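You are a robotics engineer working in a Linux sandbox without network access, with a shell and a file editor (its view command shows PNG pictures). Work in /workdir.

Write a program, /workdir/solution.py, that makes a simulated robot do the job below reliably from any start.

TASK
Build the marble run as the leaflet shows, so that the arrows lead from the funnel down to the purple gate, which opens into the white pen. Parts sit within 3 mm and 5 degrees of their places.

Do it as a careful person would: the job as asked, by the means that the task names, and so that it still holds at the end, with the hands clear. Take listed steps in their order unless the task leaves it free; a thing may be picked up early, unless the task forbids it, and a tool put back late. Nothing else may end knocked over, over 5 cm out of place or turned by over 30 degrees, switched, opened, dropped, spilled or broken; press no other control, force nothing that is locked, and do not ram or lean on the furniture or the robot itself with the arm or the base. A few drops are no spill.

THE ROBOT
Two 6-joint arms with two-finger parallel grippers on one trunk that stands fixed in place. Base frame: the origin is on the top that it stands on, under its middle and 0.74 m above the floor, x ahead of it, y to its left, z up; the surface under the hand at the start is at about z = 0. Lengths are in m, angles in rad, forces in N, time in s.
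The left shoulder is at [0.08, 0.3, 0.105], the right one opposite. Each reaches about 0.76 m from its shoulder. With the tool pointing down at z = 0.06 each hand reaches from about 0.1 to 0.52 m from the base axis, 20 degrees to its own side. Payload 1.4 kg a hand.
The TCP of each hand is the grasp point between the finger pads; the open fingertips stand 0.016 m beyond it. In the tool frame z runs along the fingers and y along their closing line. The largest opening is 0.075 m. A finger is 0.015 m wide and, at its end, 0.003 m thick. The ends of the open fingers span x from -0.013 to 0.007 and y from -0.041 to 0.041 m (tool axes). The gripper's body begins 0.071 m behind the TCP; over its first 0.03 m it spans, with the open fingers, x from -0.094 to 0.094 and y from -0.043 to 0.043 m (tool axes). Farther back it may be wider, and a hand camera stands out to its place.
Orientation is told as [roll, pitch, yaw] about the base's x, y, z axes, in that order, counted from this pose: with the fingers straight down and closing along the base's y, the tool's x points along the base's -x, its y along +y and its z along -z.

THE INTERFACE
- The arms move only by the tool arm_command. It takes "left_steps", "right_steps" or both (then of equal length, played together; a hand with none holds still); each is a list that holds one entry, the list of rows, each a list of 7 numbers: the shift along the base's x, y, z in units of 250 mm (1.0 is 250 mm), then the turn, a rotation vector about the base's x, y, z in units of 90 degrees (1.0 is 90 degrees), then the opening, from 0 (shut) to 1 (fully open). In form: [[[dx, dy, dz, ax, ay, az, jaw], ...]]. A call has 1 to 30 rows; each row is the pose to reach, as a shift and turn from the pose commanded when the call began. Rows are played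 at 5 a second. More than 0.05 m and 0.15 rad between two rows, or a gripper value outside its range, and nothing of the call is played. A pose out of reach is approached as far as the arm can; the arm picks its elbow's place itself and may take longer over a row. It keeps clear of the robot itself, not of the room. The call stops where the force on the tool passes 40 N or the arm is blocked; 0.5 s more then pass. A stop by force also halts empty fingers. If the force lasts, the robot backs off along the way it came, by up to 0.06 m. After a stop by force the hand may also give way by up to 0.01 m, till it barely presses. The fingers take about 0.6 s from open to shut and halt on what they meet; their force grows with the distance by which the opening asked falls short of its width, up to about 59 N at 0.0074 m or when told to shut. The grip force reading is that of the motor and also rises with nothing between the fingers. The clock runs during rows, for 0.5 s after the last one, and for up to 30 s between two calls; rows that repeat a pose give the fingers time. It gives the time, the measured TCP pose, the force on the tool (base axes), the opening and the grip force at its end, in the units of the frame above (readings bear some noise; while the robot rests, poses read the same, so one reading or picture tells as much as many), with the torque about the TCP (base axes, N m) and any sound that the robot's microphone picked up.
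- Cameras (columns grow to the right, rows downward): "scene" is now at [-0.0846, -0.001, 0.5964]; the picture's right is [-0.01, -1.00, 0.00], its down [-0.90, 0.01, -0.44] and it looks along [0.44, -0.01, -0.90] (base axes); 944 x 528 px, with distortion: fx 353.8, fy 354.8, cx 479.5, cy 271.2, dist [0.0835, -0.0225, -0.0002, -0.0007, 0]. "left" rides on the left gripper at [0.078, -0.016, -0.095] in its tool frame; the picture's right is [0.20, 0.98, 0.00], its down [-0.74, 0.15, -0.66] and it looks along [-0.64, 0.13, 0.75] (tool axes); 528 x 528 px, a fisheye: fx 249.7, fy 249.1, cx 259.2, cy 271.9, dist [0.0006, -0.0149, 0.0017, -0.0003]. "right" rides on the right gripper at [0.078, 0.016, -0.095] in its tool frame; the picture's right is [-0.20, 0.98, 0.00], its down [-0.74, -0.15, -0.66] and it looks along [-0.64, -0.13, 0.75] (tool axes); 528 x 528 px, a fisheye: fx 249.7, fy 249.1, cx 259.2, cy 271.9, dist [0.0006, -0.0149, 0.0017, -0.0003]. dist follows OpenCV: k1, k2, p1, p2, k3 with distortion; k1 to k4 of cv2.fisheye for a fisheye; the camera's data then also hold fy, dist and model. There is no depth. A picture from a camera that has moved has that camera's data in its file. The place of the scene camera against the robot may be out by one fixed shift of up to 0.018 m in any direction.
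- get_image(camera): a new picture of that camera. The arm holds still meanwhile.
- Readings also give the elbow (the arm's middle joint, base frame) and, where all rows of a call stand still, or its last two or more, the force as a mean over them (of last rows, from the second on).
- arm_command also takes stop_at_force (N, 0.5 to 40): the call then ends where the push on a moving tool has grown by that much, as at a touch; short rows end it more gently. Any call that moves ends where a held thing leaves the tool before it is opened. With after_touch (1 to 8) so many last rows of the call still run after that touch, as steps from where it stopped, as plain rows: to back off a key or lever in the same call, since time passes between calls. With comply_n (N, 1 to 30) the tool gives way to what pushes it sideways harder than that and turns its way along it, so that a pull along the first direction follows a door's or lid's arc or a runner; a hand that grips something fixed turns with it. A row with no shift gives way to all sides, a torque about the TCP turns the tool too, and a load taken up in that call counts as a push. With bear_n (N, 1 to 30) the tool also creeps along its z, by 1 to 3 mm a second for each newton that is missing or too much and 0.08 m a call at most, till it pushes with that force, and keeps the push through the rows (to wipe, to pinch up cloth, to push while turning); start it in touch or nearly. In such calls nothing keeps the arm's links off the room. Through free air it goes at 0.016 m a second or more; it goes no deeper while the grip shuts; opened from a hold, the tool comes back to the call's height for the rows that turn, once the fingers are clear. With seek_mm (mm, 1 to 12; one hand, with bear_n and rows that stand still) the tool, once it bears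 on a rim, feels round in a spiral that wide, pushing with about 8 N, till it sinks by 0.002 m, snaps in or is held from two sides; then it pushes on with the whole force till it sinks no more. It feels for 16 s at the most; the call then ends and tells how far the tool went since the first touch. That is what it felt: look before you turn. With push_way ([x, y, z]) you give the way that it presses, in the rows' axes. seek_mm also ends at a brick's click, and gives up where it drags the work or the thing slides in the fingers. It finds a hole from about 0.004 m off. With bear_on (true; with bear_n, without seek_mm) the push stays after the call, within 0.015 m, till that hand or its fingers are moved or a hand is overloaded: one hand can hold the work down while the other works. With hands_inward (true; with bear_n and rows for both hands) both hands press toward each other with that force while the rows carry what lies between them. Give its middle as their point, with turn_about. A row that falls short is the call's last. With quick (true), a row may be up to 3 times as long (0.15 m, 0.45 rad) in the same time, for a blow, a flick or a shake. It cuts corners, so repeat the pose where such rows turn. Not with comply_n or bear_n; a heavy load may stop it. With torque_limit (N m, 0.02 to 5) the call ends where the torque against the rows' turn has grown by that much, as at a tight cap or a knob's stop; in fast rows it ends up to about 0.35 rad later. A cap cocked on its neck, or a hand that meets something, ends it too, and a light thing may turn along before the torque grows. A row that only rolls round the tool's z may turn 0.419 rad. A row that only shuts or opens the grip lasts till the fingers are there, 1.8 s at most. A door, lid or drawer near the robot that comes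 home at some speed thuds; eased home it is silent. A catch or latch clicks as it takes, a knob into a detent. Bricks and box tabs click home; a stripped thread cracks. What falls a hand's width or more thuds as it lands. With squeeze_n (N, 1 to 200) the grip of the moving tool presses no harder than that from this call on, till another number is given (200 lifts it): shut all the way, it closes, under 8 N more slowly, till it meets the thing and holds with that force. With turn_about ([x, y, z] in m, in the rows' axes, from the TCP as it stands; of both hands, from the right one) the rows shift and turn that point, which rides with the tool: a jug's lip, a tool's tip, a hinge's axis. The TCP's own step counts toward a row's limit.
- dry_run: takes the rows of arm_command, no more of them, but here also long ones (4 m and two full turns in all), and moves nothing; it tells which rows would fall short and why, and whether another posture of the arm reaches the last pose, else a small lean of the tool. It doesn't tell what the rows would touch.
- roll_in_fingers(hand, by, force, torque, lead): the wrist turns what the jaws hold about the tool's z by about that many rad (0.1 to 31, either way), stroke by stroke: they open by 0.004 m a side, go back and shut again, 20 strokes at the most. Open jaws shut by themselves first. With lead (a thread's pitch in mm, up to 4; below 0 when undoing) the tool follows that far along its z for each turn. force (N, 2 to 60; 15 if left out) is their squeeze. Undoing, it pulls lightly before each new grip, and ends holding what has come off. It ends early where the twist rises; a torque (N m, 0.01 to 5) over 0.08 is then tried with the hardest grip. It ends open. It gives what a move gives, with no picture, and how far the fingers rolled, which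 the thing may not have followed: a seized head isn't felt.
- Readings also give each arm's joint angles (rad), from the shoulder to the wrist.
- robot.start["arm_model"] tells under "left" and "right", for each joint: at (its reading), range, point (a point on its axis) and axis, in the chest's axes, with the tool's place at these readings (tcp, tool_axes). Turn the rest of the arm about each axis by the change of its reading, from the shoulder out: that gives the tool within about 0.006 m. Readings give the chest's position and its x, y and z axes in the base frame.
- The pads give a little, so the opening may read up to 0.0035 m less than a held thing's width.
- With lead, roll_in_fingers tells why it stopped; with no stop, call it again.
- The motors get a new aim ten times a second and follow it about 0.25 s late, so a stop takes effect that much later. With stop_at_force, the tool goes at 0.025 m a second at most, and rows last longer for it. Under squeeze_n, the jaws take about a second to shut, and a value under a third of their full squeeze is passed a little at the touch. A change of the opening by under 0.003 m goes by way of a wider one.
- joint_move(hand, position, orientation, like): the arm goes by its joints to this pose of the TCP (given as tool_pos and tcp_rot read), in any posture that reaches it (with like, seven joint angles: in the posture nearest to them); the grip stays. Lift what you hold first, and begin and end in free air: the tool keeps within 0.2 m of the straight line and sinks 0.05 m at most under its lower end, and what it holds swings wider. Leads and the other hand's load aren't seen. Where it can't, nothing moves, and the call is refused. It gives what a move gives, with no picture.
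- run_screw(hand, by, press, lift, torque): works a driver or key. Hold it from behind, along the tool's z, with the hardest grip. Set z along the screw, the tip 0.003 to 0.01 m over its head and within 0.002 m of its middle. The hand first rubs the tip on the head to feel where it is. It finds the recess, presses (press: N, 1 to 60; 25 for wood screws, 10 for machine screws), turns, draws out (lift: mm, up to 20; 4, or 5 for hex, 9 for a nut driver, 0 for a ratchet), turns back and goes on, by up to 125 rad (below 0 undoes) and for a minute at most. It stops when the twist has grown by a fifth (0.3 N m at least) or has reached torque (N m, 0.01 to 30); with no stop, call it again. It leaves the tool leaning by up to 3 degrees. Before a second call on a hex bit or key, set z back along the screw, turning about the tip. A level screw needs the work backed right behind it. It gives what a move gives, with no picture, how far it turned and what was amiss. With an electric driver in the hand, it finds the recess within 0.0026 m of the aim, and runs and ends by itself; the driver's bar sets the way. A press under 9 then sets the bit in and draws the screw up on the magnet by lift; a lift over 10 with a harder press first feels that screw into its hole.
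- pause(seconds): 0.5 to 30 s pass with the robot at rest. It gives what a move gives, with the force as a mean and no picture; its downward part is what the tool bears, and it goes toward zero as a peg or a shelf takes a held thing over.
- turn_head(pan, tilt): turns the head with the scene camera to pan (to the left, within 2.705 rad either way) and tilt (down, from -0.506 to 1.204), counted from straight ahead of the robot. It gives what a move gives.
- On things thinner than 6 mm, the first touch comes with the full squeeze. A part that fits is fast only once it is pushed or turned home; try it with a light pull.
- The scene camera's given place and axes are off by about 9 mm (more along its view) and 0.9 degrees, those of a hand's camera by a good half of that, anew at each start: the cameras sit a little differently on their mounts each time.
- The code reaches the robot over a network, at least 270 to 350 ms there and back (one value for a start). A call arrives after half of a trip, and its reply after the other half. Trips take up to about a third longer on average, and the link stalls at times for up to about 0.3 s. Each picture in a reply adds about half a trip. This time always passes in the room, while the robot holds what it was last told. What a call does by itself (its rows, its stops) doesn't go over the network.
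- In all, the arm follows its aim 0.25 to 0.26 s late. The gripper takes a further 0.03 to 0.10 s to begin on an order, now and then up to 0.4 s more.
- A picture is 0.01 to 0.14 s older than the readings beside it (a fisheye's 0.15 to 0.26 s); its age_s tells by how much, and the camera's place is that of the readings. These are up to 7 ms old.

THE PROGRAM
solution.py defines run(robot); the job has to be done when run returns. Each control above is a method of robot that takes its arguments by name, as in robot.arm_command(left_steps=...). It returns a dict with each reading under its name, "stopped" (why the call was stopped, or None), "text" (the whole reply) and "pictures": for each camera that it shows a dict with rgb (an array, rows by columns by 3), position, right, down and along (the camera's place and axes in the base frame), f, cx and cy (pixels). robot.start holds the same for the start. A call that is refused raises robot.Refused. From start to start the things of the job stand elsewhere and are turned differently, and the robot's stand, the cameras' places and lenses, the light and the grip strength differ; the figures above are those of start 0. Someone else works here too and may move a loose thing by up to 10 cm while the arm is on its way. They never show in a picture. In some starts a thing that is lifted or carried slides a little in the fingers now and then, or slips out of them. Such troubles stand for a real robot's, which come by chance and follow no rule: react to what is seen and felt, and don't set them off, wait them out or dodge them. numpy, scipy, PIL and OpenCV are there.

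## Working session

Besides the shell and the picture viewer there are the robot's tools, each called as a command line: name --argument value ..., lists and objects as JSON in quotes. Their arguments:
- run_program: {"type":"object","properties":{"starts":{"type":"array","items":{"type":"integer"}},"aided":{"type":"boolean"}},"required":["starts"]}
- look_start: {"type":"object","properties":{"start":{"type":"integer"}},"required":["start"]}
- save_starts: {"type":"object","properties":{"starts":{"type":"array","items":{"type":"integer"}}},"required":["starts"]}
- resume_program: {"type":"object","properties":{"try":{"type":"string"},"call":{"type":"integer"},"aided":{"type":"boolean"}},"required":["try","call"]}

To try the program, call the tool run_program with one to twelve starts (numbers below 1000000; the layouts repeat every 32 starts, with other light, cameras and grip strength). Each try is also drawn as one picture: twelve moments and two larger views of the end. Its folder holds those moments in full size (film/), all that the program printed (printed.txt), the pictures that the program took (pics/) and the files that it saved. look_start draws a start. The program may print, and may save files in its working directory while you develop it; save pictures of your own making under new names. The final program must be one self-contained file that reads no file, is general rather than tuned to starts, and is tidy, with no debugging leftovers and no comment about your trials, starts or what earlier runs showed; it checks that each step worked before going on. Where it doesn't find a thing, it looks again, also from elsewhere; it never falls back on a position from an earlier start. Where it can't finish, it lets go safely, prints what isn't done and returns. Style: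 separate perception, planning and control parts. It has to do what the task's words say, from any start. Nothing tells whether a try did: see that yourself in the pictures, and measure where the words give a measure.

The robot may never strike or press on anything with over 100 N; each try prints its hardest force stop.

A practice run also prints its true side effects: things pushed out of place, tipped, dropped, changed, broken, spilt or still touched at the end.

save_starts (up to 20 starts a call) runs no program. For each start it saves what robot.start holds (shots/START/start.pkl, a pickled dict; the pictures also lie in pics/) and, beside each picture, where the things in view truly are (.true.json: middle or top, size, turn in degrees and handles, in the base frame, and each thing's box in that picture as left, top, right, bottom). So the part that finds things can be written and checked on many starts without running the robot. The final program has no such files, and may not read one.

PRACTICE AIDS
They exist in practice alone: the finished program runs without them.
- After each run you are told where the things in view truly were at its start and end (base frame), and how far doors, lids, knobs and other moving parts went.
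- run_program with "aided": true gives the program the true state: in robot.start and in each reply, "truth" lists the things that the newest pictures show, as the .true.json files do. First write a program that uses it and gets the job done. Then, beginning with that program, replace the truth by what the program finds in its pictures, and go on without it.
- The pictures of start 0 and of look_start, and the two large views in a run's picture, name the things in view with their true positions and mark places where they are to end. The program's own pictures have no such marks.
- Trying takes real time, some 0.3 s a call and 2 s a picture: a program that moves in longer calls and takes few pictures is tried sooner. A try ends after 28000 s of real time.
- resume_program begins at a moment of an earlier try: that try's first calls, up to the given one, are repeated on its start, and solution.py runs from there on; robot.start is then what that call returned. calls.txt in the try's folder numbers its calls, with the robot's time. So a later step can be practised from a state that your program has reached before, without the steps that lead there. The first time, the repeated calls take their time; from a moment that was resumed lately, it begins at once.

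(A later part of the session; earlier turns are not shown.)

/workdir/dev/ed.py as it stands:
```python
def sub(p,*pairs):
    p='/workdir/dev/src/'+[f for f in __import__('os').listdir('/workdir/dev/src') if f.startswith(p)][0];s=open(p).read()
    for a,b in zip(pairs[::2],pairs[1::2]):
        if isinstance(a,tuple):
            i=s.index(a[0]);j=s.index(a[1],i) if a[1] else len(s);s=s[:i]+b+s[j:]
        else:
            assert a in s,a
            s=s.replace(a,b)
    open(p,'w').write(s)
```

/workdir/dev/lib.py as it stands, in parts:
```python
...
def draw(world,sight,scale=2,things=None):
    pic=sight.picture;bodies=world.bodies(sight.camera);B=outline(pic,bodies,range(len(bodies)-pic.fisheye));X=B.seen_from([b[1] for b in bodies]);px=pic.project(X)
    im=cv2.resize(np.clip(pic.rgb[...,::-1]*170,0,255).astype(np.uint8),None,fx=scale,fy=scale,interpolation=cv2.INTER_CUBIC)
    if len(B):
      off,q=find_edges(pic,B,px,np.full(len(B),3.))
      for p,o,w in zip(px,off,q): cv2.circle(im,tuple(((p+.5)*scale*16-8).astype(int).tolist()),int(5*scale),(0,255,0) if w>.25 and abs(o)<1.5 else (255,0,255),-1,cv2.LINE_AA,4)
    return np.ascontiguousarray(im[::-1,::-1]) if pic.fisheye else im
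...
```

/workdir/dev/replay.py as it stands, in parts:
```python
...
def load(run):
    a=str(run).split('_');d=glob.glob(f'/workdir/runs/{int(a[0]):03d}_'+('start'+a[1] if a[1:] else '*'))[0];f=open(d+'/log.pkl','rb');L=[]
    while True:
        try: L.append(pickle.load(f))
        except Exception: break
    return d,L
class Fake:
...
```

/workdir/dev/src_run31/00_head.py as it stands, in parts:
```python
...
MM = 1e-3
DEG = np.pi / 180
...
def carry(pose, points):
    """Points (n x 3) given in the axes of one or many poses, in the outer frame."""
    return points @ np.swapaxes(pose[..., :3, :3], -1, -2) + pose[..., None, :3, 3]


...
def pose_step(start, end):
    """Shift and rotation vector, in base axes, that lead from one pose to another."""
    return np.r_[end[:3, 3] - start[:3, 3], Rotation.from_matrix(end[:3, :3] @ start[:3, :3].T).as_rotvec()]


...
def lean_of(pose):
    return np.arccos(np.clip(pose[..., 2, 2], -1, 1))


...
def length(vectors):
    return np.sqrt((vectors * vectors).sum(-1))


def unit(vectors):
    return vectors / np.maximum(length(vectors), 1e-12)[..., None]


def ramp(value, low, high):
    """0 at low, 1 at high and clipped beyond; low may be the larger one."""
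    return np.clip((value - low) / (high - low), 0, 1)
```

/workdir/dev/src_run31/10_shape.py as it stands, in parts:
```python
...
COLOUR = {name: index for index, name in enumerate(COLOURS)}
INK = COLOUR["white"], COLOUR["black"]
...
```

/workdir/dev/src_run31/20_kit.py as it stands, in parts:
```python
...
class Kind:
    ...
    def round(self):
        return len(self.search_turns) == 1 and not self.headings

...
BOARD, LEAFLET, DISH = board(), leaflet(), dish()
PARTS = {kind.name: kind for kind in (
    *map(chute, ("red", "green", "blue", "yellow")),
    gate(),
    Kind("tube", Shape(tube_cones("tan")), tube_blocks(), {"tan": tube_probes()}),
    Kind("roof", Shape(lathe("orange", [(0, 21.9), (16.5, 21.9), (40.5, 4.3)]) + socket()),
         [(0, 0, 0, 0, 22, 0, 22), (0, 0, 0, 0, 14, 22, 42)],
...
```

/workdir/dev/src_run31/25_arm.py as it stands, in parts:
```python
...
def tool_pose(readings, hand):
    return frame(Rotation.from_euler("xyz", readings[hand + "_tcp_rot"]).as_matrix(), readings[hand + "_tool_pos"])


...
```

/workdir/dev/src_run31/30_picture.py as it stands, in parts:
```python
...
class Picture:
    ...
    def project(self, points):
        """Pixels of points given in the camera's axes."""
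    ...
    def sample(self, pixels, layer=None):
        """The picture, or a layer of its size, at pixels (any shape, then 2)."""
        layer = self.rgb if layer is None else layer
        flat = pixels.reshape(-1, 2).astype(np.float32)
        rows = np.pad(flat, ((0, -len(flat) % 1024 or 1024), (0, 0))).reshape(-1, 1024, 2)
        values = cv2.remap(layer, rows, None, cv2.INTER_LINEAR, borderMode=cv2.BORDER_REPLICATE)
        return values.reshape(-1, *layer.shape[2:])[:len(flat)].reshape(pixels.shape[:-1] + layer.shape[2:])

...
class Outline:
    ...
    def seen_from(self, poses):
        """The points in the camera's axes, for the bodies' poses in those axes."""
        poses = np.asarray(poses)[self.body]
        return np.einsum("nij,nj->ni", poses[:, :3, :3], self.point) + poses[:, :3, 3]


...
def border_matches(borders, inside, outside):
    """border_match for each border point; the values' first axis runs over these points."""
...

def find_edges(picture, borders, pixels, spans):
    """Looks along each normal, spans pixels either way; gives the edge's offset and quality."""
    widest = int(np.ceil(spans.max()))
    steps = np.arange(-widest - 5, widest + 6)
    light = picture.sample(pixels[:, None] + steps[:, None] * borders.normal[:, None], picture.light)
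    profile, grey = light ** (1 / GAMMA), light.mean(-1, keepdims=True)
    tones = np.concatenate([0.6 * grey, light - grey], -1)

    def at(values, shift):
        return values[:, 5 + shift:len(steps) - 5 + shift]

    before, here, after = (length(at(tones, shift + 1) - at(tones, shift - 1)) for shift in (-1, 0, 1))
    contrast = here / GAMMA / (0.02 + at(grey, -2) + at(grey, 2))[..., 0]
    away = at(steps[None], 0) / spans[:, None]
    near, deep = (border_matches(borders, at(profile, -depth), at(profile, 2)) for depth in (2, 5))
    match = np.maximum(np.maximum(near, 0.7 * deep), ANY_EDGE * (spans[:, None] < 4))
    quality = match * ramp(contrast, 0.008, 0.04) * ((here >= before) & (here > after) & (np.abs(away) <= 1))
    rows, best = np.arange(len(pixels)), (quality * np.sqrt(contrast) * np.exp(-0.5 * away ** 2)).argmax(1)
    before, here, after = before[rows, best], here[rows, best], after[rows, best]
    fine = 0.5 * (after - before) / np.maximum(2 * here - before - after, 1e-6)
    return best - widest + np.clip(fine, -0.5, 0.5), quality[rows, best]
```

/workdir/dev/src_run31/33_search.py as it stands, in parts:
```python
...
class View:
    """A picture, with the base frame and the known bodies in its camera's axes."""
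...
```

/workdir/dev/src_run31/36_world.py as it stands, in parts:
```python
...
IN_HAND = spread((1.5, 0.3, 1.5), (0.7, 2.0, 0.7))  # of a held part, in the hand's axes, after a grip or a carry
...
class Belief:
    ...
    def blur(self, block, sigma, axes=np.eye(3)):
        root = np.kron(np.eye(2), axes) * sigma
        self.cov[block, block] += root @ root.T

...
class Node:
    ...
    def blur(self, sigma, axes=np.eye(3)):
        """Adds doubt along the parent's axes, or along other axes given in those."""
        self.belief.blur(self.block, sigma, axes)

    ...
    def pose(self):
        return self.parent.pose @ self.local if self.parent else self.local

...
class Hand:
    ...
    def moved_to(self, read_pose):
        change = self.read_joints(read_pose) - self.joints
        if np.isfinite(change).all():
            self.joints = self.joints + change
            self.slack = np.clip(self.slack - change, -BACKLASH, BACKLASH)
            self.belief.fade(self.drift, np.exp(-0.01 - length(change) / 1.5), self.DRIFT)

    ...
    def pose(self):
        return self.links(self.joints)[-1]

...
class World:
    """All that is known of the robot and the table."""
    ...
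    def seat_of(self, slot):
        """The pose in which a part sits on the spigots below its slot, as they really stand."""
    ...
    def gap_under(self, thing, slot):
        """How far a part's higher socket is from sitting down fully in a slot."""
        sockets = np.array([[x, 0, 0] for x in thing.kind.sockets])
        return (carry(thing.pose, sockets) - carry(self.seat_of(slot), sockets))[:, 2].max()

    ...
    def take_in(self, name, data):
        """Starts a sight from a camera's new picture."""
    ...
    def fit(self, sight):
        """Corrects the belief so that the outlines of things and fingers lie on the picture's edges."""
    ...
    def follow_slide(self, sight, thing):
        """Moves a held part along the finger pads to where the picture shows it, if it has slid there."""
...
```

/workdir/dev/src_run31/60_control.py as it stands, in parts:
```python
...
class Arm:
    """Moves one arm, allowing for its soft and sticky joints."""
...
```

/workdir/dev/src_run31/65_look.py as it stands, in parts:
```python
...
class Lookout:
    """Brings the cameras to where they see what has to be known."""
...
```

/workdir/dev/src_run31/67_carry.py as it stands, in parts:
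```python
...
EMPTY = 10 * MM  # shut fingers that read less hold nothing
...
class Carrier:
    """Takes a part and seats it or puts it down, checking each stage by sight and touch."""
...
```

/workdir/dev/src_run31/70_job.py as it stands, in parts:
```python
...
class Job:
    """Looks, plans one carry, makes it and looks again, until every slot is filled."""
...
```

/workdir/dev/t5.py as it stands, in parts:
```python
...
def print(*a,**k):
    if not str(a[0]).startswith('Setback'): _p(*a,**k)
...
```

View /workdir/v/a.jpg

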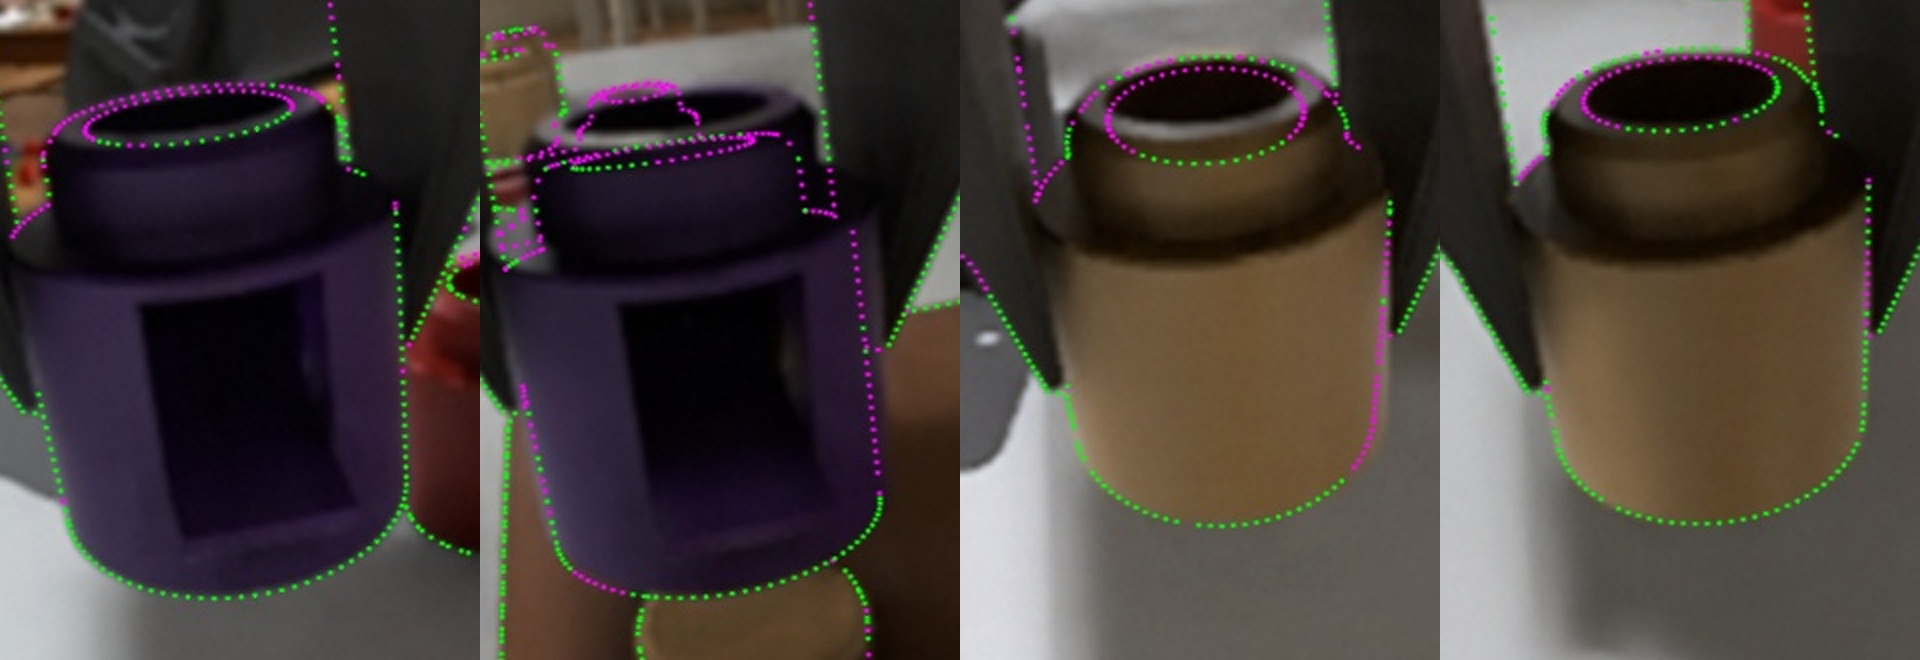

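```bash
cd /workdir/dev; cat src/33_search.py; cat lib.py hook.py
```

```text
# ======================================================================================
# Perception: searching a picture for things
# ======================================================================================

CELL = 4 * MM


class Overhead:
    """A picture laid over a rectangle of the table; view is the base frame in the camera's axes."""

    def __init__(self, picture, view, x_range, y_range):
        self.picture, self.view = picture, view
        self.xs, self.ys = np.arange(*x_range, CELL), np.arange(*y_range, CELL)
        self._pixels = {}

    def sample(self, layer, height):
        """A layer of the picture at a height over the table; 0 where that is out of view."""
        level = round(height / CELL)
        if level not in self._pixels:
            grid = np.stack(np.broadcast_arrays(self.xs[:, None], self.ys, level * CELL), -1)
            points = grid @ self.view[:3, :3].T + self.view[:3, 3]
            self._pixels[level] = self.picture.project(points), self.picture.shows(points)
        pixels, shown = self._pixels[level]
        return self.picture.sample(pixels, layer) * shown

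    def peaks(self, score, least):
        """Cells of the local maxima, the best first."""
        score = cv2.GaussianBlur(score, (0, 0), 1.0)
        cells = np.argwhere((score >= cv2.dilate(score, np.ones((9, 9)))) & (score > least))
        return cells[np.argsort(-score[tuple(cells.T)])]


def slid(layer, shift):
    """The layer as read at a shift (x, y; m) from each cell."""
    matrix = np.float32([[1, 0, -shift[1] / CELL], [0, 1, -shift[0] / CELL]])
    return cv2.warpAffine(layer, matrix, layer.shape[::-1])


def colour_seeds(overhead, kind):
    """Poses at which the kind's probes fall on its colours, the best first."""
    probes = {colour: MM * np.array(points, float) for colour, points in kind.probes.items()}
    layers = {(colour, z): overhead.sample(overhead.picture.colour_map(colour), z)
              for colour, points in probes.items() for z in set(points[:, 2])}
    best = np.zeros((len(overhead.xs), len(overhead.ys)), np.float32)
    best_turn = np.zeros(best.shape)
    for turn in kind.search_turns:
        fills = [sum(slid(layers[colour, point[2]], point) for point in points @ axis_turn(2, turn).T) / len(points)
                 for colour, points in probes.items()]
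        fill = np.prod(fills, 0) ** (1 / len(fills))
        best_turn[fill > best] = turn
        best = np.maximum(best, fill)
    return [upright(overhead.xs[i], overhead.ys[j], 0, best_turn[i, j]) for i, j in overhead.peaks(best, 0.4)]


def rim_seeds(overhead, radius, height):
    """Poses at which a bright, colourless ring lies at that height, the best first."""
    picture = overhead.picture
    bright = overhead.sample(np.log(picture.rgb.min(-1) + 0.05), height)
    pale = overhead.sample(picture.colour_map("cream"), height)
    score = np.zeros_like(bright)
    for way in np.array(circle(1, 0) + [point @ axis_turn(2, np.pi / 8) for point in circle(1, 0)]):
        rim, inside, outside = (slid(bright, (radius + extra) * way) for extra in (0, -8 * MM, 8 * MM))
        score += slid(pale, radius * way) * (ramp(rim - inside, -0.02, 0.1) + ramp(rim - outside, -0.02, 0.1)) / 32
    return [upright(overhead.xs[i], overhead.ys[j]) for i, j in overhead.peaks(score, 0.35)]


def pale_seeds(overhead):
    """Poses at which something colourless stands out from the table, the best first."""
    bright = overhead.sample(np.log(overhead.picture.rgb.min(-1) + 0.05), 20 * MM)
    pale = cv2.erode(overhead.sample(overhead.picture.colour_map("cream"), 20 * MM), np.ones((3, 3)))
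    uneven = ramp(cv2.morphologyEx(bright, cv2.MORPH_GRADIENT, np.ones((3, 3))), 0.04, 0.15)
    return [upright(overhead.xs[i], overhead.ys[j]) for i, j in overhead.peaks(cv2.blur(pale * uneven, (13, 13)), 0.25)]


@dataclass
class View:
    """A picture, with the base frame and the known bodies in its camera's axes."""
    picture: Picture
    base: np.ndarray
    bodies: list

    def scores(self, kind, pose, trials, blur):
        """How well a kind's outline suits at trial poses near a pose, give or take blur; None if it is hidden."""
        picture, body = self.picture, (kind.shape, self.base @ pose)
        borders = outline(picture, [body] + self.bodies, [0])
        if len(borders) < max(10, 0.3 * len(outline(picture, [body], [0]))):
            return None
        borders = borders[~np.isin(borders.inner, INK)]
        pixels = picture.project(np.swapaxes(carry(self.base @ trials, borders.point), 0, 1))
        side = max(1.3, blur * picture.focal[0] / length(body[1][:3, 3])) * borders.normal[:, None]
        inside, outside = picture.sample(pixels - side), picture.sample(pixels + side)
        contrast = ramp(length(inside - outside) / (length(inside + outside) + 0.05), 0.005, 0.05)
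        return (border_matches(borders, inside, outside) * contrast).mean(0)

    def polish(self, kind, pose, plane=np.eye(3), turns=1):
        """Slides and turns a pose in the x-y plane of some axes to where the outline suits best.

        Gives the score there, the pose, and the score where it began.
        """
        first = None
        for step, count in ((3 * MM, 4), (1 * MM, 2)):
            shifts, plain = step * np.arange(-count, count + 1), kind.round and abs(pose[:3, 2] @ plane[:, 2]) > 0.99
            angles = [0] if plain else step / 0.07 * np.arange(-turns, turns + 1)
            x, y, turn = np.array(list(itertools.product(shifts, shifts, angles))).T
            middle = frame(plane, kind.middle(pose))
            trials = middle @ upright(x, y, 0, turn) @ inverse(middle) @ pose
            scores = self.scores(kind, pose, trials, 0.6 * step)
            if scores is None:
                return 0.0, pose, 0.0
            first = scores[len(scores) // 2] if first is None else first
            score, pose = scores.max(), trials[scores.argmax()]
        return score, pose, first


class Quarry:
    """What pictures from several sides tell of a part that may lie near a point in any way at all."""
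    UNSEEN = 0.8  # the worth of a cell that a picture tells nothing of

    def __init__(self, kind, point, taken):
        reach = kind.shape.reach + 50 * MM
        low = np.maximum(point - reach, [-np.inf, -np.inf, 0])
        self.kind, self.point, self.views = kind, point, []
        self.cells = np.stack(np.meshgrid(*map(np.arange, low, point + reach, [CELL] * 3), indexing="ij"), -1)
        self.fill = 1.0 * (taken.gaps(self.cells) > -CELL)
        self.random = np.random.default_rng(0)

    def add(self, view, blind):
        """Carves away the cells that do not show the part's colour, but for those that blind marks."""
        picture, left = view.picture, self.fill > 0.1
        points = carry(view.base, self.cells[left])
        layer = cv2.morphologyEx(picture.colour_map(self.kind.colour), cv2.MORPH_CLOSE, np.ones((7, 7)))
        self.fill[left] *= np.where(~picture.shows(points) | blind(points), self.UNSEEN,
                                    ramp(picture.sample(picture.project(points), layer), 0.0, 0.6))
        self.views.append(view)

    def _moved(self, poses, steps):
        """Poses moved by steps: a shift, then a turn about the part's middle as the travel of its ends."""
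        middle, turns = frame(place=self.kind.shape.middle), Rotation.from_rotvec(steps[:, 3:] / self.kind.shape.reach)
        return poses @ middle @ frame(turns.as_matrix(), steps[:, :3]) @ inverse(middle)

    def _carved(self):
        """Poses at which the part lies well within the cells that are left."""
        fill, skin = ndimage.gaussian_filter(self.fill, 0.7), self.kind.shape.surface()

        def rate(poses):
            places = (carry(poses, skin) - self.cells[0, 0, 0]) / CELL
            return ndimage.map_coordinates(fill, np.moveaxis(places, -1, 0), order=1).mean(-1)

        thick = ndimage.gaussian_filter(self.fill, 2.0)
        labels = ndimage.label(thick >= 0.45 * thick.max())[0]
        middle = self.cells[labels == labels.flat[thick.argmax()]].mean(0)
        poses = frame(Rotation.random(3000, random_state=0).as_matrix(), middle) @ frame(place=-self.kind.shape.middle)
        poses = poses[np.argsort(-rate(poses))[:200:5]]
        for size in np.geomspace(8 * MM, MM, 14):
            trials = self._moved(poses[:, None], np.r_[np.zeros((1, 6)), self.random.normal(0, size, (50, 6))])
            poses = trials[np.arange(len(poses)), rate(trials).argmax(1)]
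        return list(poses)

    def _settle(self, pose, size):
        """One round of moving a pose every way toward where its outline suits all pictures; gives score and pose."""
        steps = self.random.normal(0, size, (150, 6))
        trials = self._moved(pose, steps)
        scores = [view.scores(self.kind, pose, trials, size) for view in self.views]
        scores = np.mean([np.full(len(steps), 0.3) if score is None else score for score in scores], 0)
        best = np.argsort(-scores)[:8]
        return scores[best].mean(), self._moved(pose, steps[best].mean(0, keepdims=True))[0]

    def locate(self):
        """The part's pose, or None."""
        kind = self.kind
        rests = [shifted(rest, self.point - kind.middle(rest)) for rest in (np.eye(4), *kind.falls)]
        poses = self._carved() if kind.probes else [self.views[0].polish(kind, rest)[1] for rest in rests]
        for size, kept in ((3, 20), (3, 12), (2.2, 8), (1.6, 5), (1.2, 3), (0.8, 2), (0.6, 1), (0.4, 1)):
            trials = sorted((self._settle(pose, size * MM) for pose in poses), key=lambda trial: -trial[0])[:kept]
            poses = [pose for _, pose in trials]
        return poses[0] if trials[0][0] > 0.4 else None


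def table_edges(picture, view):
    """The y at which the grey table ends on the right and on the left, as far as is seen."""
    overhead = Overhead(picture, view, (0.0, 0.7), (-1.1, 1.1))
    red, green, blue = (overhead.sample(np.ascontiguousarray(picture.rgb[..., k]), 0) for k in range(3))
    top = np.max([red, green, blue], 0)
    tint = (top - np.min([red, green, blue], 0)) / (top + 1e-3)
    grey = ((tint < 0.07) & (top > 0.45)).sum(0) / np.maximum((top > 0.45).sum(0), 20)
    edges = []
    for side in (-1, 1):
        beyond = np.flatnonzero(overhead.ys * side > 0.33)[::side]
        edges.append(overhead.ys[beyond[np.cumsum(grey[beyond] - 0.35).argmax()]])
    return tuple(edges)


def arrow_scores(picture, kind, pose, others):
    """For each of a chute's headings, how many points of its arrows' outline the picture bears out, less the others."""
    scores = []
    for turn in kind.headings:
        turned = pose @ upright(0, 0, 0, turn)
        borders = outline(picture, [(kind.shape, turned)] + others, [0], spacing=1.0)
        borders = borders[np.isin(borders.inner, INK)]
        points = borders.seen_from([turned])
        side = np.maximum(1.3, 0.8 * MM * picture.focal[0] / length(points))[:, None] * borders.normal
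        ink, ground = (picture.sample(picture.project(points) + sign * side) for sign in (-1, 1))
        white = borders.inner == COLOUR["white"]
        light, dark = np.where(white, [ink.min(1), ground.min(1)], [ground.max(1), ink.max(1)])
        scores.append((ramp((light - dark) / (light + dark + 0.05), 0.05, 0.25) - 0.5).sum())
    return np.array(scores)


def spout_scores(picture, kind, pose, others):
    """For each of the gate's headings, the area (mm^2) of the picture that agrees with it."""
    spacing = 1.25
    middle = carry(pose, np.array([[0, 0, 0.02]]))[0]
    across = np.linalg.svd(middle[None])[2][1:]
    grid = MM * np.array(list(itertools.product(np.arange(-34, 34, spacing), repeat=2)))
    points = middle + grid @ across
    points = points[picture.shows(points) & (cast(others, unit(points))[0] > length(middle))]
    own = np.array([np.isin(cast([(kind.shape, pose @ upright(0, 0, 0, turn))], unit(points))[1],
                            [COLOUR[kind.colour], COLOUR["hole"]]) for turn in kind.headings])
    if own.all(0).sum() < 50:
        return np.zeros(len(own))
    pixels = picture.project(points)
    light = picture.sample(pixels, picture.light)
    chroma = light - light.mean(1, keepdims=True)
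    usual = np.median(chroma[own.all(0)], 0)
    share = np.clip(chroma @ usual / (usual @ usual + 1e-9), 0, 1.2)
    share *= ramp(picture.sample(pixels, picture.colour_map(kind.colour)), 0.0, 0.3)
    return own @ (share - 0.5) * spacing ** 2


import sys,json,pickle,time,glob,os;sys.path.insert(0,'/workdir/dev')
os.environ.setdefault('OPENBLAS_NUM_THREADS','1')
for _f in sorted(glob.glob('/workdir/dev/'+os.environ.get('SRC','src')+'/*.py')): exec(compile(open(_f).read(),_f,'exec'))
np.set_printoptions(precision=2,suppress=True,linewidth=170)
from lay import truth
NAMES={'marble run board':BOARD,'marble run leaflet':LEAFLET,'purple gate':PARTS['gate'],'tower tube':PARTS['tube'],'tower roof':PARTS['roof'],'marble funnel':PARTS['funnel'],**{k:v for k,v in PARTS.items() if 'chute' in k}}
def truth_pose(t):
    T=upright(t['centre'][0],t['centre'][1],t['foot_top_z'][0],t['yaw']*DEG)
    if 'leaflet' in t['name']: return T@upright(0,-.0965)
    return T@upright(-.0035,0) if t['name']=='purple gate' else T
def draw(world,sight,scale=2,things=None):
    pic=sight.picture;bodies=world.bodies(sight.camera);B=outline(pic,bodies,range(len(bodies)-pic.fisheye));X=B.seen_from([b[1] for b in bodies]);px=pic.project(X)
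    im=cv2.resize(np.clip(pic.rgb[...,::-1]*170,0,255).astype(np.uint8),None,fx=scale,fy=scale,interpolation=cv2.INTER_CUBIC)
    if len(B):
      off,q=find_edges(pic,B,px,np.full(len(B),3.))
      for p,o,w in zip(px,off,q): cv2.circle(im,tuple(((p+.5)*scale*16-8).astype(int).tolist()),int(5*scale),(0,255,0) if w>.25 and abs(o)<1.5 else (255,0,255),-1,cv2.LINE_AA,4)
    return np.ascontiguousarray(im[::-1,::-1]) if pic.fisheye else im
if 'design_slots' not in globals():
    def design_slots(): return [Slot(PARTS[name], storey, pegs) for storey, step in enumerate(DESIGN) for name, pegs in step]


# ---- development hook ----
import pickle as _pk, time as _tm, traceback as _tb
_run=run
class _Rec:
    def __init__(s,r): s._r=r;s.start=r.start;s.Refused=r.Refused;s._f=open('log.pkl','wb');s._n=0;s._put('start',{},r.start)
    def _put(s,name,k,out):
        o=dict(out)
        if 'pictures' in o: o['pictures']={c:{a:b for a,b in p.items() if a!='rgb'} for c,p in o['pictures'].items()}
        _pk.dump((name,k,o),s._f);s._f.flush()
    def __getattr__(s,name):
        def call(**k):
            try: out=getattr(s._r,name)(**k)
            except s.Refused as e: s._put(name,k,{'refused':str(e)});raise
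            s._put(name,k,out);return out
        return call
def run(robot):
    try: _run(_Rec(robot))
    except Exception: print(_tb.format_exc()[-900:])
    print('cpu',round(_tm.process_time()))
```

```bash
cd /workdir/dev; mkdir -p /tmp/ds; cat > t_rec.py <<'E'
"""t_rec.py RUN: records each carry (world at the lift, then readings and pictures) for offline tests"""
from replay import *
import io
run=sys.argv[1];r=Fake(run);job=Job(r);w=job.world
KINDS={k.name:k for k in (*PARTS.values(),BOARD,LEAFLET,DISH)}
class P(pickle.Pickler):
    def persistent_id(s,o): return o.name if isinstance(o,Kind) else None
def snap(o):
    b=io.BytesIO();P(b).dump(o);return b.getvalue()
C=[];cur=[None];st={}
perform=Carrier.perform
def perform2(self,move):
    st['move']=move;cur[0]=None
    try: perform(self,move)
    finally: cur[0]=None
Carrier.perform=perform2
note=Arm._note
def note2(self,rd):
    note(self,rd)
    if cur[0]: cur[0]['ev'].append(('note',self.hand.name,tool_pose(rd,self.hand.name),self.hand.width))
Arm._note=note2
ti=World.take_in
def ti2(self,name,data):
    st['pic']=dict(data,rgb=None,file=st['file']);return ti(self,name,data)
World.take_in=ti2
pic=Lookout.picture
def pic2(self,c): st['file']=r.files[0];return pic(self,c)
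Lookout.picture=pic2
cl=Carrier.check_load
def cl2(self,hand,thing,doubt=1.0,insist=True):
    if sys._getframe(1).f_code.co_name=='take':
        m=st['move'];cur[0]=dict(run=run,i=r.i,snap=snap((w,thing,m.slot)),kind=thing.kind.name,tilt=np.arctan2(m.grasp[2,0],m.grasp[2,2])/DEG,ev=[]);C.append(cur[0])
    try: return cl(self,hand,thing,doubt,insist)
    finally:
        if cur[0]: cur[0]['ev'].append(('check',hand.name,doubt,st['pic'],r.i))
Carrier.check_load=cl2
look=Lookout.look
def look2(self,hand):
    s=look(self,hand)
    if cur[0] and sys._getframe(1).f_code.co_name=='lower_on':
        m=st['move'];cur[0]['ev'].append(('seat',hand.name,w.gap_under(m.thing,m.slot),st['pic'],r.i))
    return s
Lookout.look=look2
lg=Carrier.let_go
def lg2(self,*a): cur[0]=None;return lg(self,*a)
Carrier.let_go=lg2
try: job.run()
except End as e: print('end',e)
pickle.dump(C,open(f'/tmp/ds/{run}.pkl','wb'));print(run,len(C))
E
cat > /tmp/rec.sh <<'E'
cd /workdir/dev
printf '%s\n' 31_138 31_141 31_142 31_139 31_140 31_143 31_144 31_145 31_146 31_147 31_148 | SRC=src_run31 xargs -P2 -I{} python3 t_rec.py {}
E
bash /tmp/rec.sh > /tmp/rec.log 2>&1 &
cat > t_hold.py <<'E'
"""t_hold.py VARIANT.py: runs the recorded carries with a variant"""
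from lib import *
import io
if len(sys.argv)>1 and sys.argv[1]!='-': exec(open(sys.argv[1]).read())
KINDS={k.name:k for k in (*PARTS.values(),BOARD,LEAFLET,DISH)}
class U(pickle.Unpickler):
    def persistent_load(s,n): return KINDS[n]
out=[]
for f in sorted(glob.glob('/tmp/ds/*.pkl')):
    for c in pickle.load(open(f,'rb')):
        if c['kind'] in('roof','funnel') and '-all' not in sys.argv: continue
        w,t,slot=U(io.BytesIO(c['snap'])).load();sup=[];piv=[];res=None;l0=t.local;slid_=0
        for e in c['ev']:
            h=w.hands[e[1]]
            if e[0]=='note': h.moved_to(e[2]);h.width=e[3];continue
            if h.width<EMPTY: break
            t.blur((e[2] if e[0]=='check' else .7)*IN_HAND);s=w.take_in(e[1],dict(e[3],rgb=cv2.imread(e[3]['file'])[...,::-1]))
            if e[0]=='check':
                a=t.anchor;w.follow_slide(s,t);slid_+=t.anchor is not a
            w.fit(s);sup.append(s.support[t]);piv.append(pose_step(l0,t.local)[4]/DEG)
            if '-d' in sys.argv: cv2.imwrite(f"/workdir/v/h{c['run']}_{e[4]}.jpg",draw(w,s,2))
            if e[0]=='seat' and e[2]<4.5*MM:
                d=t.pose[:3,3]-w.seat_of(slot)[:3,3];res=(length(d[:2])/MM,d[2]/MM,lean_of(t.pose)/DEG)
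        out.append(dict(run=c['run'],i=c['i'],kind=c['kind'],tilt=c['tilt'],sup=sup,piv=piv,res=res,slid=slid_))
pickle.dump(out,open('/tmp/hold_'+os.path.basename(sys.argv[1])+'.pkl','wb'))
E
sleep 560; cat /tmp/rec.log
```

```text
Setback: the gate is not in the fingers as it should be.
Setback: the right arm stopped short: out of reach.
The marble run is built.
31_141 17
Setback: the gate would not go on to its spigot.
Setback: the left arm stopped short: out of reach.
The marble run is built.
31_138 18
Setback: the right arm stopped short: out of reach.
Setback: the tube is not in the fingers as it should be.
The marble run is built.
31_142 17
Setback: the tube is not to be seen where it was.
The marble run is built.
31_139 19
Setback: the blue chute is not to be seen where it was.
The marble run is built.
31_140 16
Setback: the right hand has no room at the roof.
The marble run is built.
31_143 17
The marble run is built.
31_144 17
The marble run is built.
31_145 16
Setback: the tube is not to be seen where it was.
The marble run is built.
31_146 16
```

```bash
cd /workdir/dev; cat > /tmp/vA.py <<'E'
_outline=outline
GR=float(os.environ.get('GR',28))
def outline(picture,bodies,wanted,spacing=3.0):
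    B=_outline(picture,bodies,wanted,spacing)
    if not len(B): return B
    poses=np.array([p for _,p in bodies]);X=B.seen_from(poses)
    graze=np.abs((unit(X)*poses[B.body][:,:3,2]).sum(1))<np.sin(GR*DEG)
    return B[~(graze&(B.inner==COLOUR['hole'])&(B.outer!=COLOUR['cream']))]
E
cat > /tmp/vB.py <<'E'
import inspect
src=open('/workdir/dev/src/30_picture.py').read()
s=src[src.index('def find_edges'):]
s=s.replace("""    near, deep = (border_matches(borders, at(profile, -depth), at(profile, 2)) for depth in (2, 5))
""","""    hole = (borders.inner == COLOUR["hole"])[:, None, None]
    near = border_matches(borders, at(profile, -2), at(profile, 2))
    deep = border_matches(borders, np.where(hole, at(profile, -2), at(profile, -5)), np.where(hole, at(profile, 5), at(profile, 2)))
""")
exec(s)
def _scores(self, kind, pose, trials, blur):
        picture, body = self.picture, (kind.shape, self.base @ pose)
        borders = outline(picture, [body] + self.bodies, [0])
        if len(borders) < max(10, 0.3 * len(outline(picture, [body], [0]))):
            return None
        borders = borders[~np.isin(borders.inner, INK)]
        pixels = picture.project(np.swapaxes(carry(self.base @ trials, borders.point), 0, 1))
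        side = max(1.3, blur * picture.focal[0] / length(body[1][:3, 3])) * borders.normal[:, None]
        inside, outside = picture.sample(pixels - side), picture.sample(pixels + side)
        contrast = ramp(length(inside - outside) / (length(inside + outside) + 0.05), 0.005, 0.05)
        hole = (borders.inner == COLOUR["hole"])[:, None]
        m=np.maximum(border_matches(borders, inside, outside),0.7*hole*border_matches(borders, inside, picture.sample(pixels + side+4*borders.normal[:,None])))
        return (m * contrast).mean(0)
View.scores=_scores
E
cat > t_hold_sum.py <<'E'
import pickle,sys,numpy as np,collections
np.set_printoptions(precision=2,suppress=True,linewidth=170)
for n in sys.argv[1:]:
    R=pickle.load(open(f'/tmp/hold_{n}.pkl','rb'));print('==',n,len(R),'slides',sum(r['slid'] for r in R))
    G=collections.defaultdict(list)
    for r in R: G['chute' if 'chute' in r['kind'] else r['kind'],'<20' if r['tilt']<15 else '20-35' if r['tilt']<35 else '>35'].append(r)
    for k in sorted(G):
        g=G[k];res=np.array([r['res'] for r in g if r['res']]).reshape(-1,3);s=[min(r['sup']) for r in g if r['sup']];p=np.array([np.abs(r['piv'][:2]).max() for r in g if r['sup']])
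        print(k,len(g),'sup mean %.2f min %.2f'%(np.mean(s),min(s)),'| pivot mean %.1f max %.1f'%(p.mean(),p.max()),'| seat rms',np.sqrt((res**2).mean(0)),'max',np.abs(res).max(0))
E
sleep 100; cat /tmp/rec.log | tail -4; ps aux | grep -c t_rec
```

```text
31_147 17
Setback: the left arm stopped short: out of reach.
The marble run is built.
31_148 18
1
```

```bash
cd /workdir/dev; time (printf '%s\n' - /tmp/vA.py /tmp/vB.py | xargs -P2 -I{} python3 t_hold.py {}); python3 t_hold_sum.py - vA.py vB.py
```

```text
== - 152 slides 23
('chute', '20-35') 22 sup mean 0.88 min 0.80 | pivot mean 0.3 max 0.8 | seat rms [0.4  0.51 0.33] max [0.84 0.73 0.83]
('chute', '<20') 23 sup mean 0.87 min 0.80 | pivot mean 0.6 max 2.2 | seat rms [0.64 0.74 0.48] max [1.29 1.13 0.97]
('chute', '>35') 21 sup mean 0.82 min 0.71 | pivot mean 0.6 max 1.2 | seat rms [0.66 1.35 0.42] max [1.29 3.37 0.68]
('gate', '20-35') 4 sup mean 0.59 min 0.46 | pivot mean 4.5 max 8.9 | seat rms [0.7  1.06 0.34] max [0.7  1.06 0.34]
('gate', '<20') 13 sup mean 0.76 min 0.58 | pivot mean 0.5 max 1.4 | seat rms [0.82 0.5  0.47] max [1.93 1.12 1.15]
('tube', '20-35') 37 sup mean 0.73 min 0.50 | pivot mean 0.9 max 7.7 | seat rms [0.68 0.28 0.44] max [1.57 0.52 1.21]
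('tube', '<20') 22 sup mean 0.78 min 0.70 | pivot mean 0.4 max 0.6 | seat rms [0.57 0.48 0.22] max [1.17 0.86 0.54]
('tube', '>35') 10 sup mean 0.82 min 0.70 | pivot mean 1.0 max 1.9 | seat rms [0.92 0.52 1.47] max [1.46 1.03 4.19]
== vA.py 152 slides 23
('chute', '20-35') 22 sup mean 0.88 min 0.80 | pivot mean 0.3 max 0.8 | seat rms [0.4  0.51 0.33] max [0.84 0.73 0.83]
('chute', '<20') 23 sup mean 0.87 min 0.80 | pivot mean 0.6 max 2.2 | seat rms [0.64 0.74 0.48] max [1.29 1.13 0.97]
('chute', '>35') 21 sup mean 0.82 min 0.71 | pivot mean 0.6 max 1.2 | seat rms [0.66 1.35 0.42] max [1.29 3.37 0.68]
('gate', '20-35') 4 sup mean 0.59 min 0.46 | pivot mean 4.5 max 8.9 | seat rms [0.7  1.06 0.34] max [0.7  1.06 0.34]
('gate', '<20') 13 sup mean 0.76 min 0.58 | pivot mean 0.5 max 1.4 | seat rms [0.82 0.5  0.47] max [1.93 1.12 1.15]
('tube', '20-35') 37 sup mean 0.73 min 0.50 | pivot mean 0.9 max 7.7 | seat rms [0.68 0.28 0.44] max [1.57 0.52 1.21]
('tube', '<20') 22 sup mean 0.78 min 0.70 | pivot mean 0.4 max 0.6 | seat rms [0.57 0.48 0.22] max [1.17 0.86 0.54]
('tube', '>35') 10 sup mean 0.82 min 0.70 | pivot mean 1.0 max 1.9 | seat rms [0.92 0.52 1.47] max [1.46 1.03 4.19]
== vB.py 152 slides 22
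('chute', '20-35') 22 sup mean 0.88 min 0.80 | pivot mean 0.3 max 0.8 | seat rms [0.4  0.51 0.33] max [0.84 0.73 0.83]
('chute', '<20') 23 sup mean 0.87 min 0.80 | pivot mean 0.6 max 2.2 | seat rms [0.64 0.74 0.48] max [1.29 1.13 0.97]
('chute', '>35') 21 sup mean 0.82 min 0.71 | pivot mean 0.6 max 1.2 | seat rms [0.66 1.35 0.42] max [1.29 3.37 0.68]
('gate', '20-35') 4 sup mean 0.60 min 0.46 | pivot mean 4.4 max 8.9 | seat rms [0.7  1.06 0.34] max [0.7  1.06 0.34]
('gate', '<20') 13 sup mean 0.76 min 0.58 | pivot mean 0.5 max 1.4 | seat rms [0.82 0.5  0.47] max [1.93 1.12 1.15]
('tube', '20-35') 37 sup mean 0.73 min 0.58 | pivot mean 0.8 max 7.2 | seat rms [0.68 0.28 0.44] max [1.57 0.49 1.21]
('tube', '<20') 22 sup mean 0.78 min 0.70 | pivot mean 0.3 max 0.6 | seat rms [0.57 0.48 0.22] max [1.17 0.86 0.54]
('tube', '>35') 10 sup mean 0.82 min 0.70 | pivot mean 1.0 max 1.9 | seat rms [0.92 0.52 1.47] max [1.46 1.03 4.19]
real	9m3.232s
user	13m35.169s
sys	0m1.510s
```

```bash
cd /workdir/dev; sed -i "s|exec(open(sys.argv\[1\]).read())|import lib;exec(open(sys.argv[1]).read(),vars(lib))|; s|if c\['kind'\] in('roof','funnel') and '-all' not in sys.argv: continue|if c['kind'] not in('gate','tube') and '-all' not in sys.argv: continue|" t_hold.py; time (printf '%s\n' /tmp/vA.py /tmp/vB.py | xargs -P2 -I{} python3 t_hold.py {}); python3 t_hold_sum.py vA.py vB.py
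```

```text
== vA.py 86 slides 8
('gate', '20-35') 4 sup mean 0.74 min 0.61 | pivot mean 1.2 max 3.0 | seat rms [0.66 0.89 0.46] max [0.66 0.89 0.46]
('gate', '<20') 13 sup mean 0.76 min 0.55 | pivot mean 0.5 max 1.4 | seat rms [0.85 0.59 0.51] max [2.03 1.18 1.31]
('tube', '20-35') 37 sup mean 0.79 min 0.68 | pivot mean 0.9 max 7.9 | seat rms [0.71 0.3  0.87] max [1.51 0.57 1.79]
('tube', '<20') 22 sup mean 0.78 min 0.70 | pivot mean 0.4 max 0.6 | seat rms [0.57 0.5  0.22] max [1.17 0.88 0.54]
('tube', '>35') 10 sup mean 0.85 min 0.78 | pivot mean 1.0 max 1.9 | seat rms [0.76 0.48 0.85] max [1.49 1.03 1.35]
== vB.py 86 slides 12
('gate', '20-35') 4 sup mean 0.67 min 0.54 | pivot mean 2.3 max 7.4 | seat rms [0.69 1.06 0.32] max [0.69 1.06 0.32]
('gate', '<20') 13 sup mean 0.75 min 0.53 | pivot mean 0.5 max 1.4 | seat rms [0.86 0.54 0.56] max [2.1  1.27 1.5 ]
('tube', '20-35') 37 sup mean 0.74 min 0.60 | pivot mean 0.7 max 7.3 | seat rms [0.69 0.29 0.46] max [1.68 0.52 1.54]
('tube', '<20') 22 sup mean 0.79 min 0.71 | pivot mean 0.3 max 0.6 | seat rms [0.57 0.48 0.22] max [1.17 0.85 0.54]
('tube', '>35') 10 sup mean 0.83 min 0.70 | pivot mean 1.0 max 1.9 | seat rms [0.84 0.52 1.54] max [1.4  1.03 4.26]
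real	2m5.700s
user	3m56.510s
sys	0m0.366s
```

```bash
cd /workdir/dev; python3 - <<'E'
import pickle,numpy as np
np.set_printoptions(precision=2,suppress=True,linewidth=170)
A=pickle.load(open('/tmp/hold_vA.py.pkl','rb'));B={(r['run'],r['i']):r for r in pickle.load(open('/tmp/hold_-.pkl','rb'))}
for a in A:
    b=B[a['run'],a['i']]
    if a['sup'] and (np.abs(a['piv']).max()>2.5 or np.abs(b['piv']).max()>2.5 or min(a['sup'])<.62): print(a['run'],a['i'],a['kind'],round(a['tilt']),'A',np.array(a['sup'][:5]),np.array(a['piv'][:5]),a['slid'],'| base',np.array(b['sup'][:5]),np.array(b['piv'][:5]),b['slid'])
E
python3 - <<'E'
import sys;sys.path.insert(0,'/workdir/dev')
from ed import sub
sub('30','''ANY_EDGE = 0.15  # the worth of a nearby edge whose colours do not suit, as under glare
''','''ANY_EDGE = 0.15  # the worth of a nearby edge whose colours do not suit, as under glare
GRAZING = 28 * DEG  # seen flatter than this, the face around a hole mirrors the room and loses its colour
''','''    return result[(own.min(0) < 6 * MM) & (result.inner != result.outer)]
''','''    faces = np.array([pose[:3, 2] for _, pose in bodies])[body]
    glaring = ((result.inner == COLOUR["hole"]) & (result.outer != COLOUR["cream"])
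               & (np.abs((unit(spot) * faces).sum(1)) < np.sin(GRAZING)))
    return result[(own.min(0) < 6 * MM) & (result.inner != result.outer) & ~glaring]
''')
E
cp /tmp/hold_-.pkl /tmp/hold_base.pkl; echo > /tmp/new.py; time python3 t_hold.py /tmp/new.py -all; python3 t_hold_sum.py base new.py
```

```text
31_138 89 gate 30 A [0.82 0.79 0.77 0.77 0.78] [-2.99 -1.53 -0.71 -0.27 -0.  ] 2 | base [0.51 0.59 0.59 0.64 0.61] [-7.28 -7.7  -7.85 -7.8  -7.81] 1
31_138 409 tube 40 A [0.91 0.87 0.83 0.78] [-0.41 -0.29 -0.39 -2.06] 0 | base [0.76 0.74 0.73 0.71] [-0.37 -0.38 -0.62 -4.99] 0
31_140 58 gate 0 A [0.86 0.75 0.62 0.55] [-1.2  -1.38 -1.56 -2.43] 1 | base [0.86 0.75 0.62 0.58] [-1.2  -1.37 -1.56 -2.25] 1
31_141 68 gate 30 A [0.74 0.75] [-0.55  0.24] 0 | base [0.72 0.46] [-1.62  8.91] 1
31_142 123 tube 20 A [0.77] [1.48] 0 | base [0.5] [-7.68] 1
31_143 87 tube 20 A [0.83 0.72 0.7  0.77] [1.16 0.26 0.37 0.19] 0 | base [0.69 0.75 0.72 0.79] [-2.86 -0.9  -0.72 -0.48] 0
31_144 173 tube 20 A [0.87 0.83 0.84 0.91] [-4.08 -2.3  -1.73 -1.68] 1 | base [0.8  0.8  0.82 0.86] [-0.91 -0.6  -0.62 -0.7 ] 1
31_145 303 tube 30 A [0.68 0.71 0.76 0.79] [-7.86 -5.08 -2.82 -3.18] 1 | base [0.58 0.65 0.73 0.72] [-7.16 -2.66 -1.2  -0.19] 1
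31_147 316 tube 45 A [0.91 0.93 0.86 0.9  0.81] [-1.02 -1.8  -1.59 -1.52 -1.72] 0 | base [0.91 0.93 0.87 0.9  0.82] [-1.02 -1.79 -1.57 -1.51 -1.72] 0
== base 152 slides 23
('chute', '20-35') 22 sup mean 0.88 min 0.80 | pivot mean 0.3 max 0.8 | seat rms [0.4  0.51 0.33] max [0.84 0.73 0.83]
('chute', '<20') 23 sup mean 0.87 min 0.80 | pivot mean 0.6 max 2.2 | seat rms [0.64 0.74 0.48] max [1.29 1.13 0.97]
('chute', '>35') 21 sup mean 0.82 min 0.71 | pivot mean 0.6 max 1.2 | seat rms [0.66 1.35 0.42] max [1.29 3.37 0.68]
('gate', '20-35') 4 sup mean 0.59 min 0.46 | pivot mean 4.5 max 8.9 | seat rms [0.7  1.06 0.34] max [0.7  1.06 0.34]
('gate', '<20') 13 sup mean 0.76 min 0.58 | pivot mean 0.5 max 1.4 | seat rms [0.82 0.5  0.47] max [1.93 1.12 1.15]
('tube', '20-35') 37 sup mean 0.73 min 0.50 | pivot mean 0.9 max 7.7 | seat rms [0.68 0.28 0.44] max [1.57 0.52 1.21]
('tube', '<20') 22 sup mean 0.78 min 0.70 | pivot mean 0.4 max 0.6 | seat rms [0.57 0.48 0.22] max [1.17 0.86 0.54]
('tube', '>35') 10 sup mean 0.82 min 0.70 | pivot mean 1.0 max 1.9 | seat rms [0.92 0.52 1.47] max [1.46 1.03 4.19]
== new.py 188 slides 21
('chute', '20-35') 22 sup mean 0.89 min 0.80 | pivot mean 0.3 max 0.8 | seat rms [0.4  0.52 0.35] max [0.84 0.89 0.83]
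('chute', '<20') 23 sup mean 0.88 min 0.80 | pivot mean 0.6 max 2.2 | seat rms [0.63 0.75 0.47] max [1.29 1.13 0.97]
('chute', '>35') 21 sup mean 0.84 min 0.71 | pivot mean 0.7 max 1.2 | seat rms [0.66 1.39 0.49] max [1.28 3.39 0.87]
('funnel', '>35') 11 sup mean 0.82 min 0.73 | pivot mean 0.9 max 1.5 | seat rms [1.26 0.39 0.24] max [1.91 0.76 0.45]
('gate', '20-35') 4 sup mean 0.74 min 0.61 | pivot mean 1.2 max 3.0 | seat rms [0.66 0.89 0.46] max [0.66 0.89 0.46]
('gate', '<20') 13 sup mean 0.76 min 0.55 | pivot mean 0.5 max 1.4 | seat rms [0.85 0.59 0.51] max [2.03 1.18 1.31]
real	4m48.551s
user	4m48.631s
sys	0m0.562s
/workdir/dev/t_hold_sum.py:9: RuntimeWarning: Mean of empty slice.
  print(k,len(g),'sup mean %.2f min %.2f'%(np.mean(s),min(s)),'| pivot mean %.1f max %.1f'%(p.mean(),p.max()),'| seat rms',np.sqrt((res**2).mean(0)),'max',np.abs(res).max(0))
numpy/_core/_methods.py:136: RuntimeWarning: invalid value encountered in divide
  ret = um.true_divide(
Traceback (most recent call last):
  File "/workdir/dev/t_hold_sum.py", line 9, in <module>
    print(k,len(g),'sup mean %.2f min %.2f'%(np.mean(s),min(s)),'| pivot mean %.1f max %.1f'%(p.mean(),p.max()),'| seat rms',np.sqrt((res**2).mean(0)),'max',np.abs(res).max(0))
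                                                                                                                                                             ~~~~~~~~~~~~~~~^^^
ValueError: zero-size array to reduction operation maximum which has no identity
```

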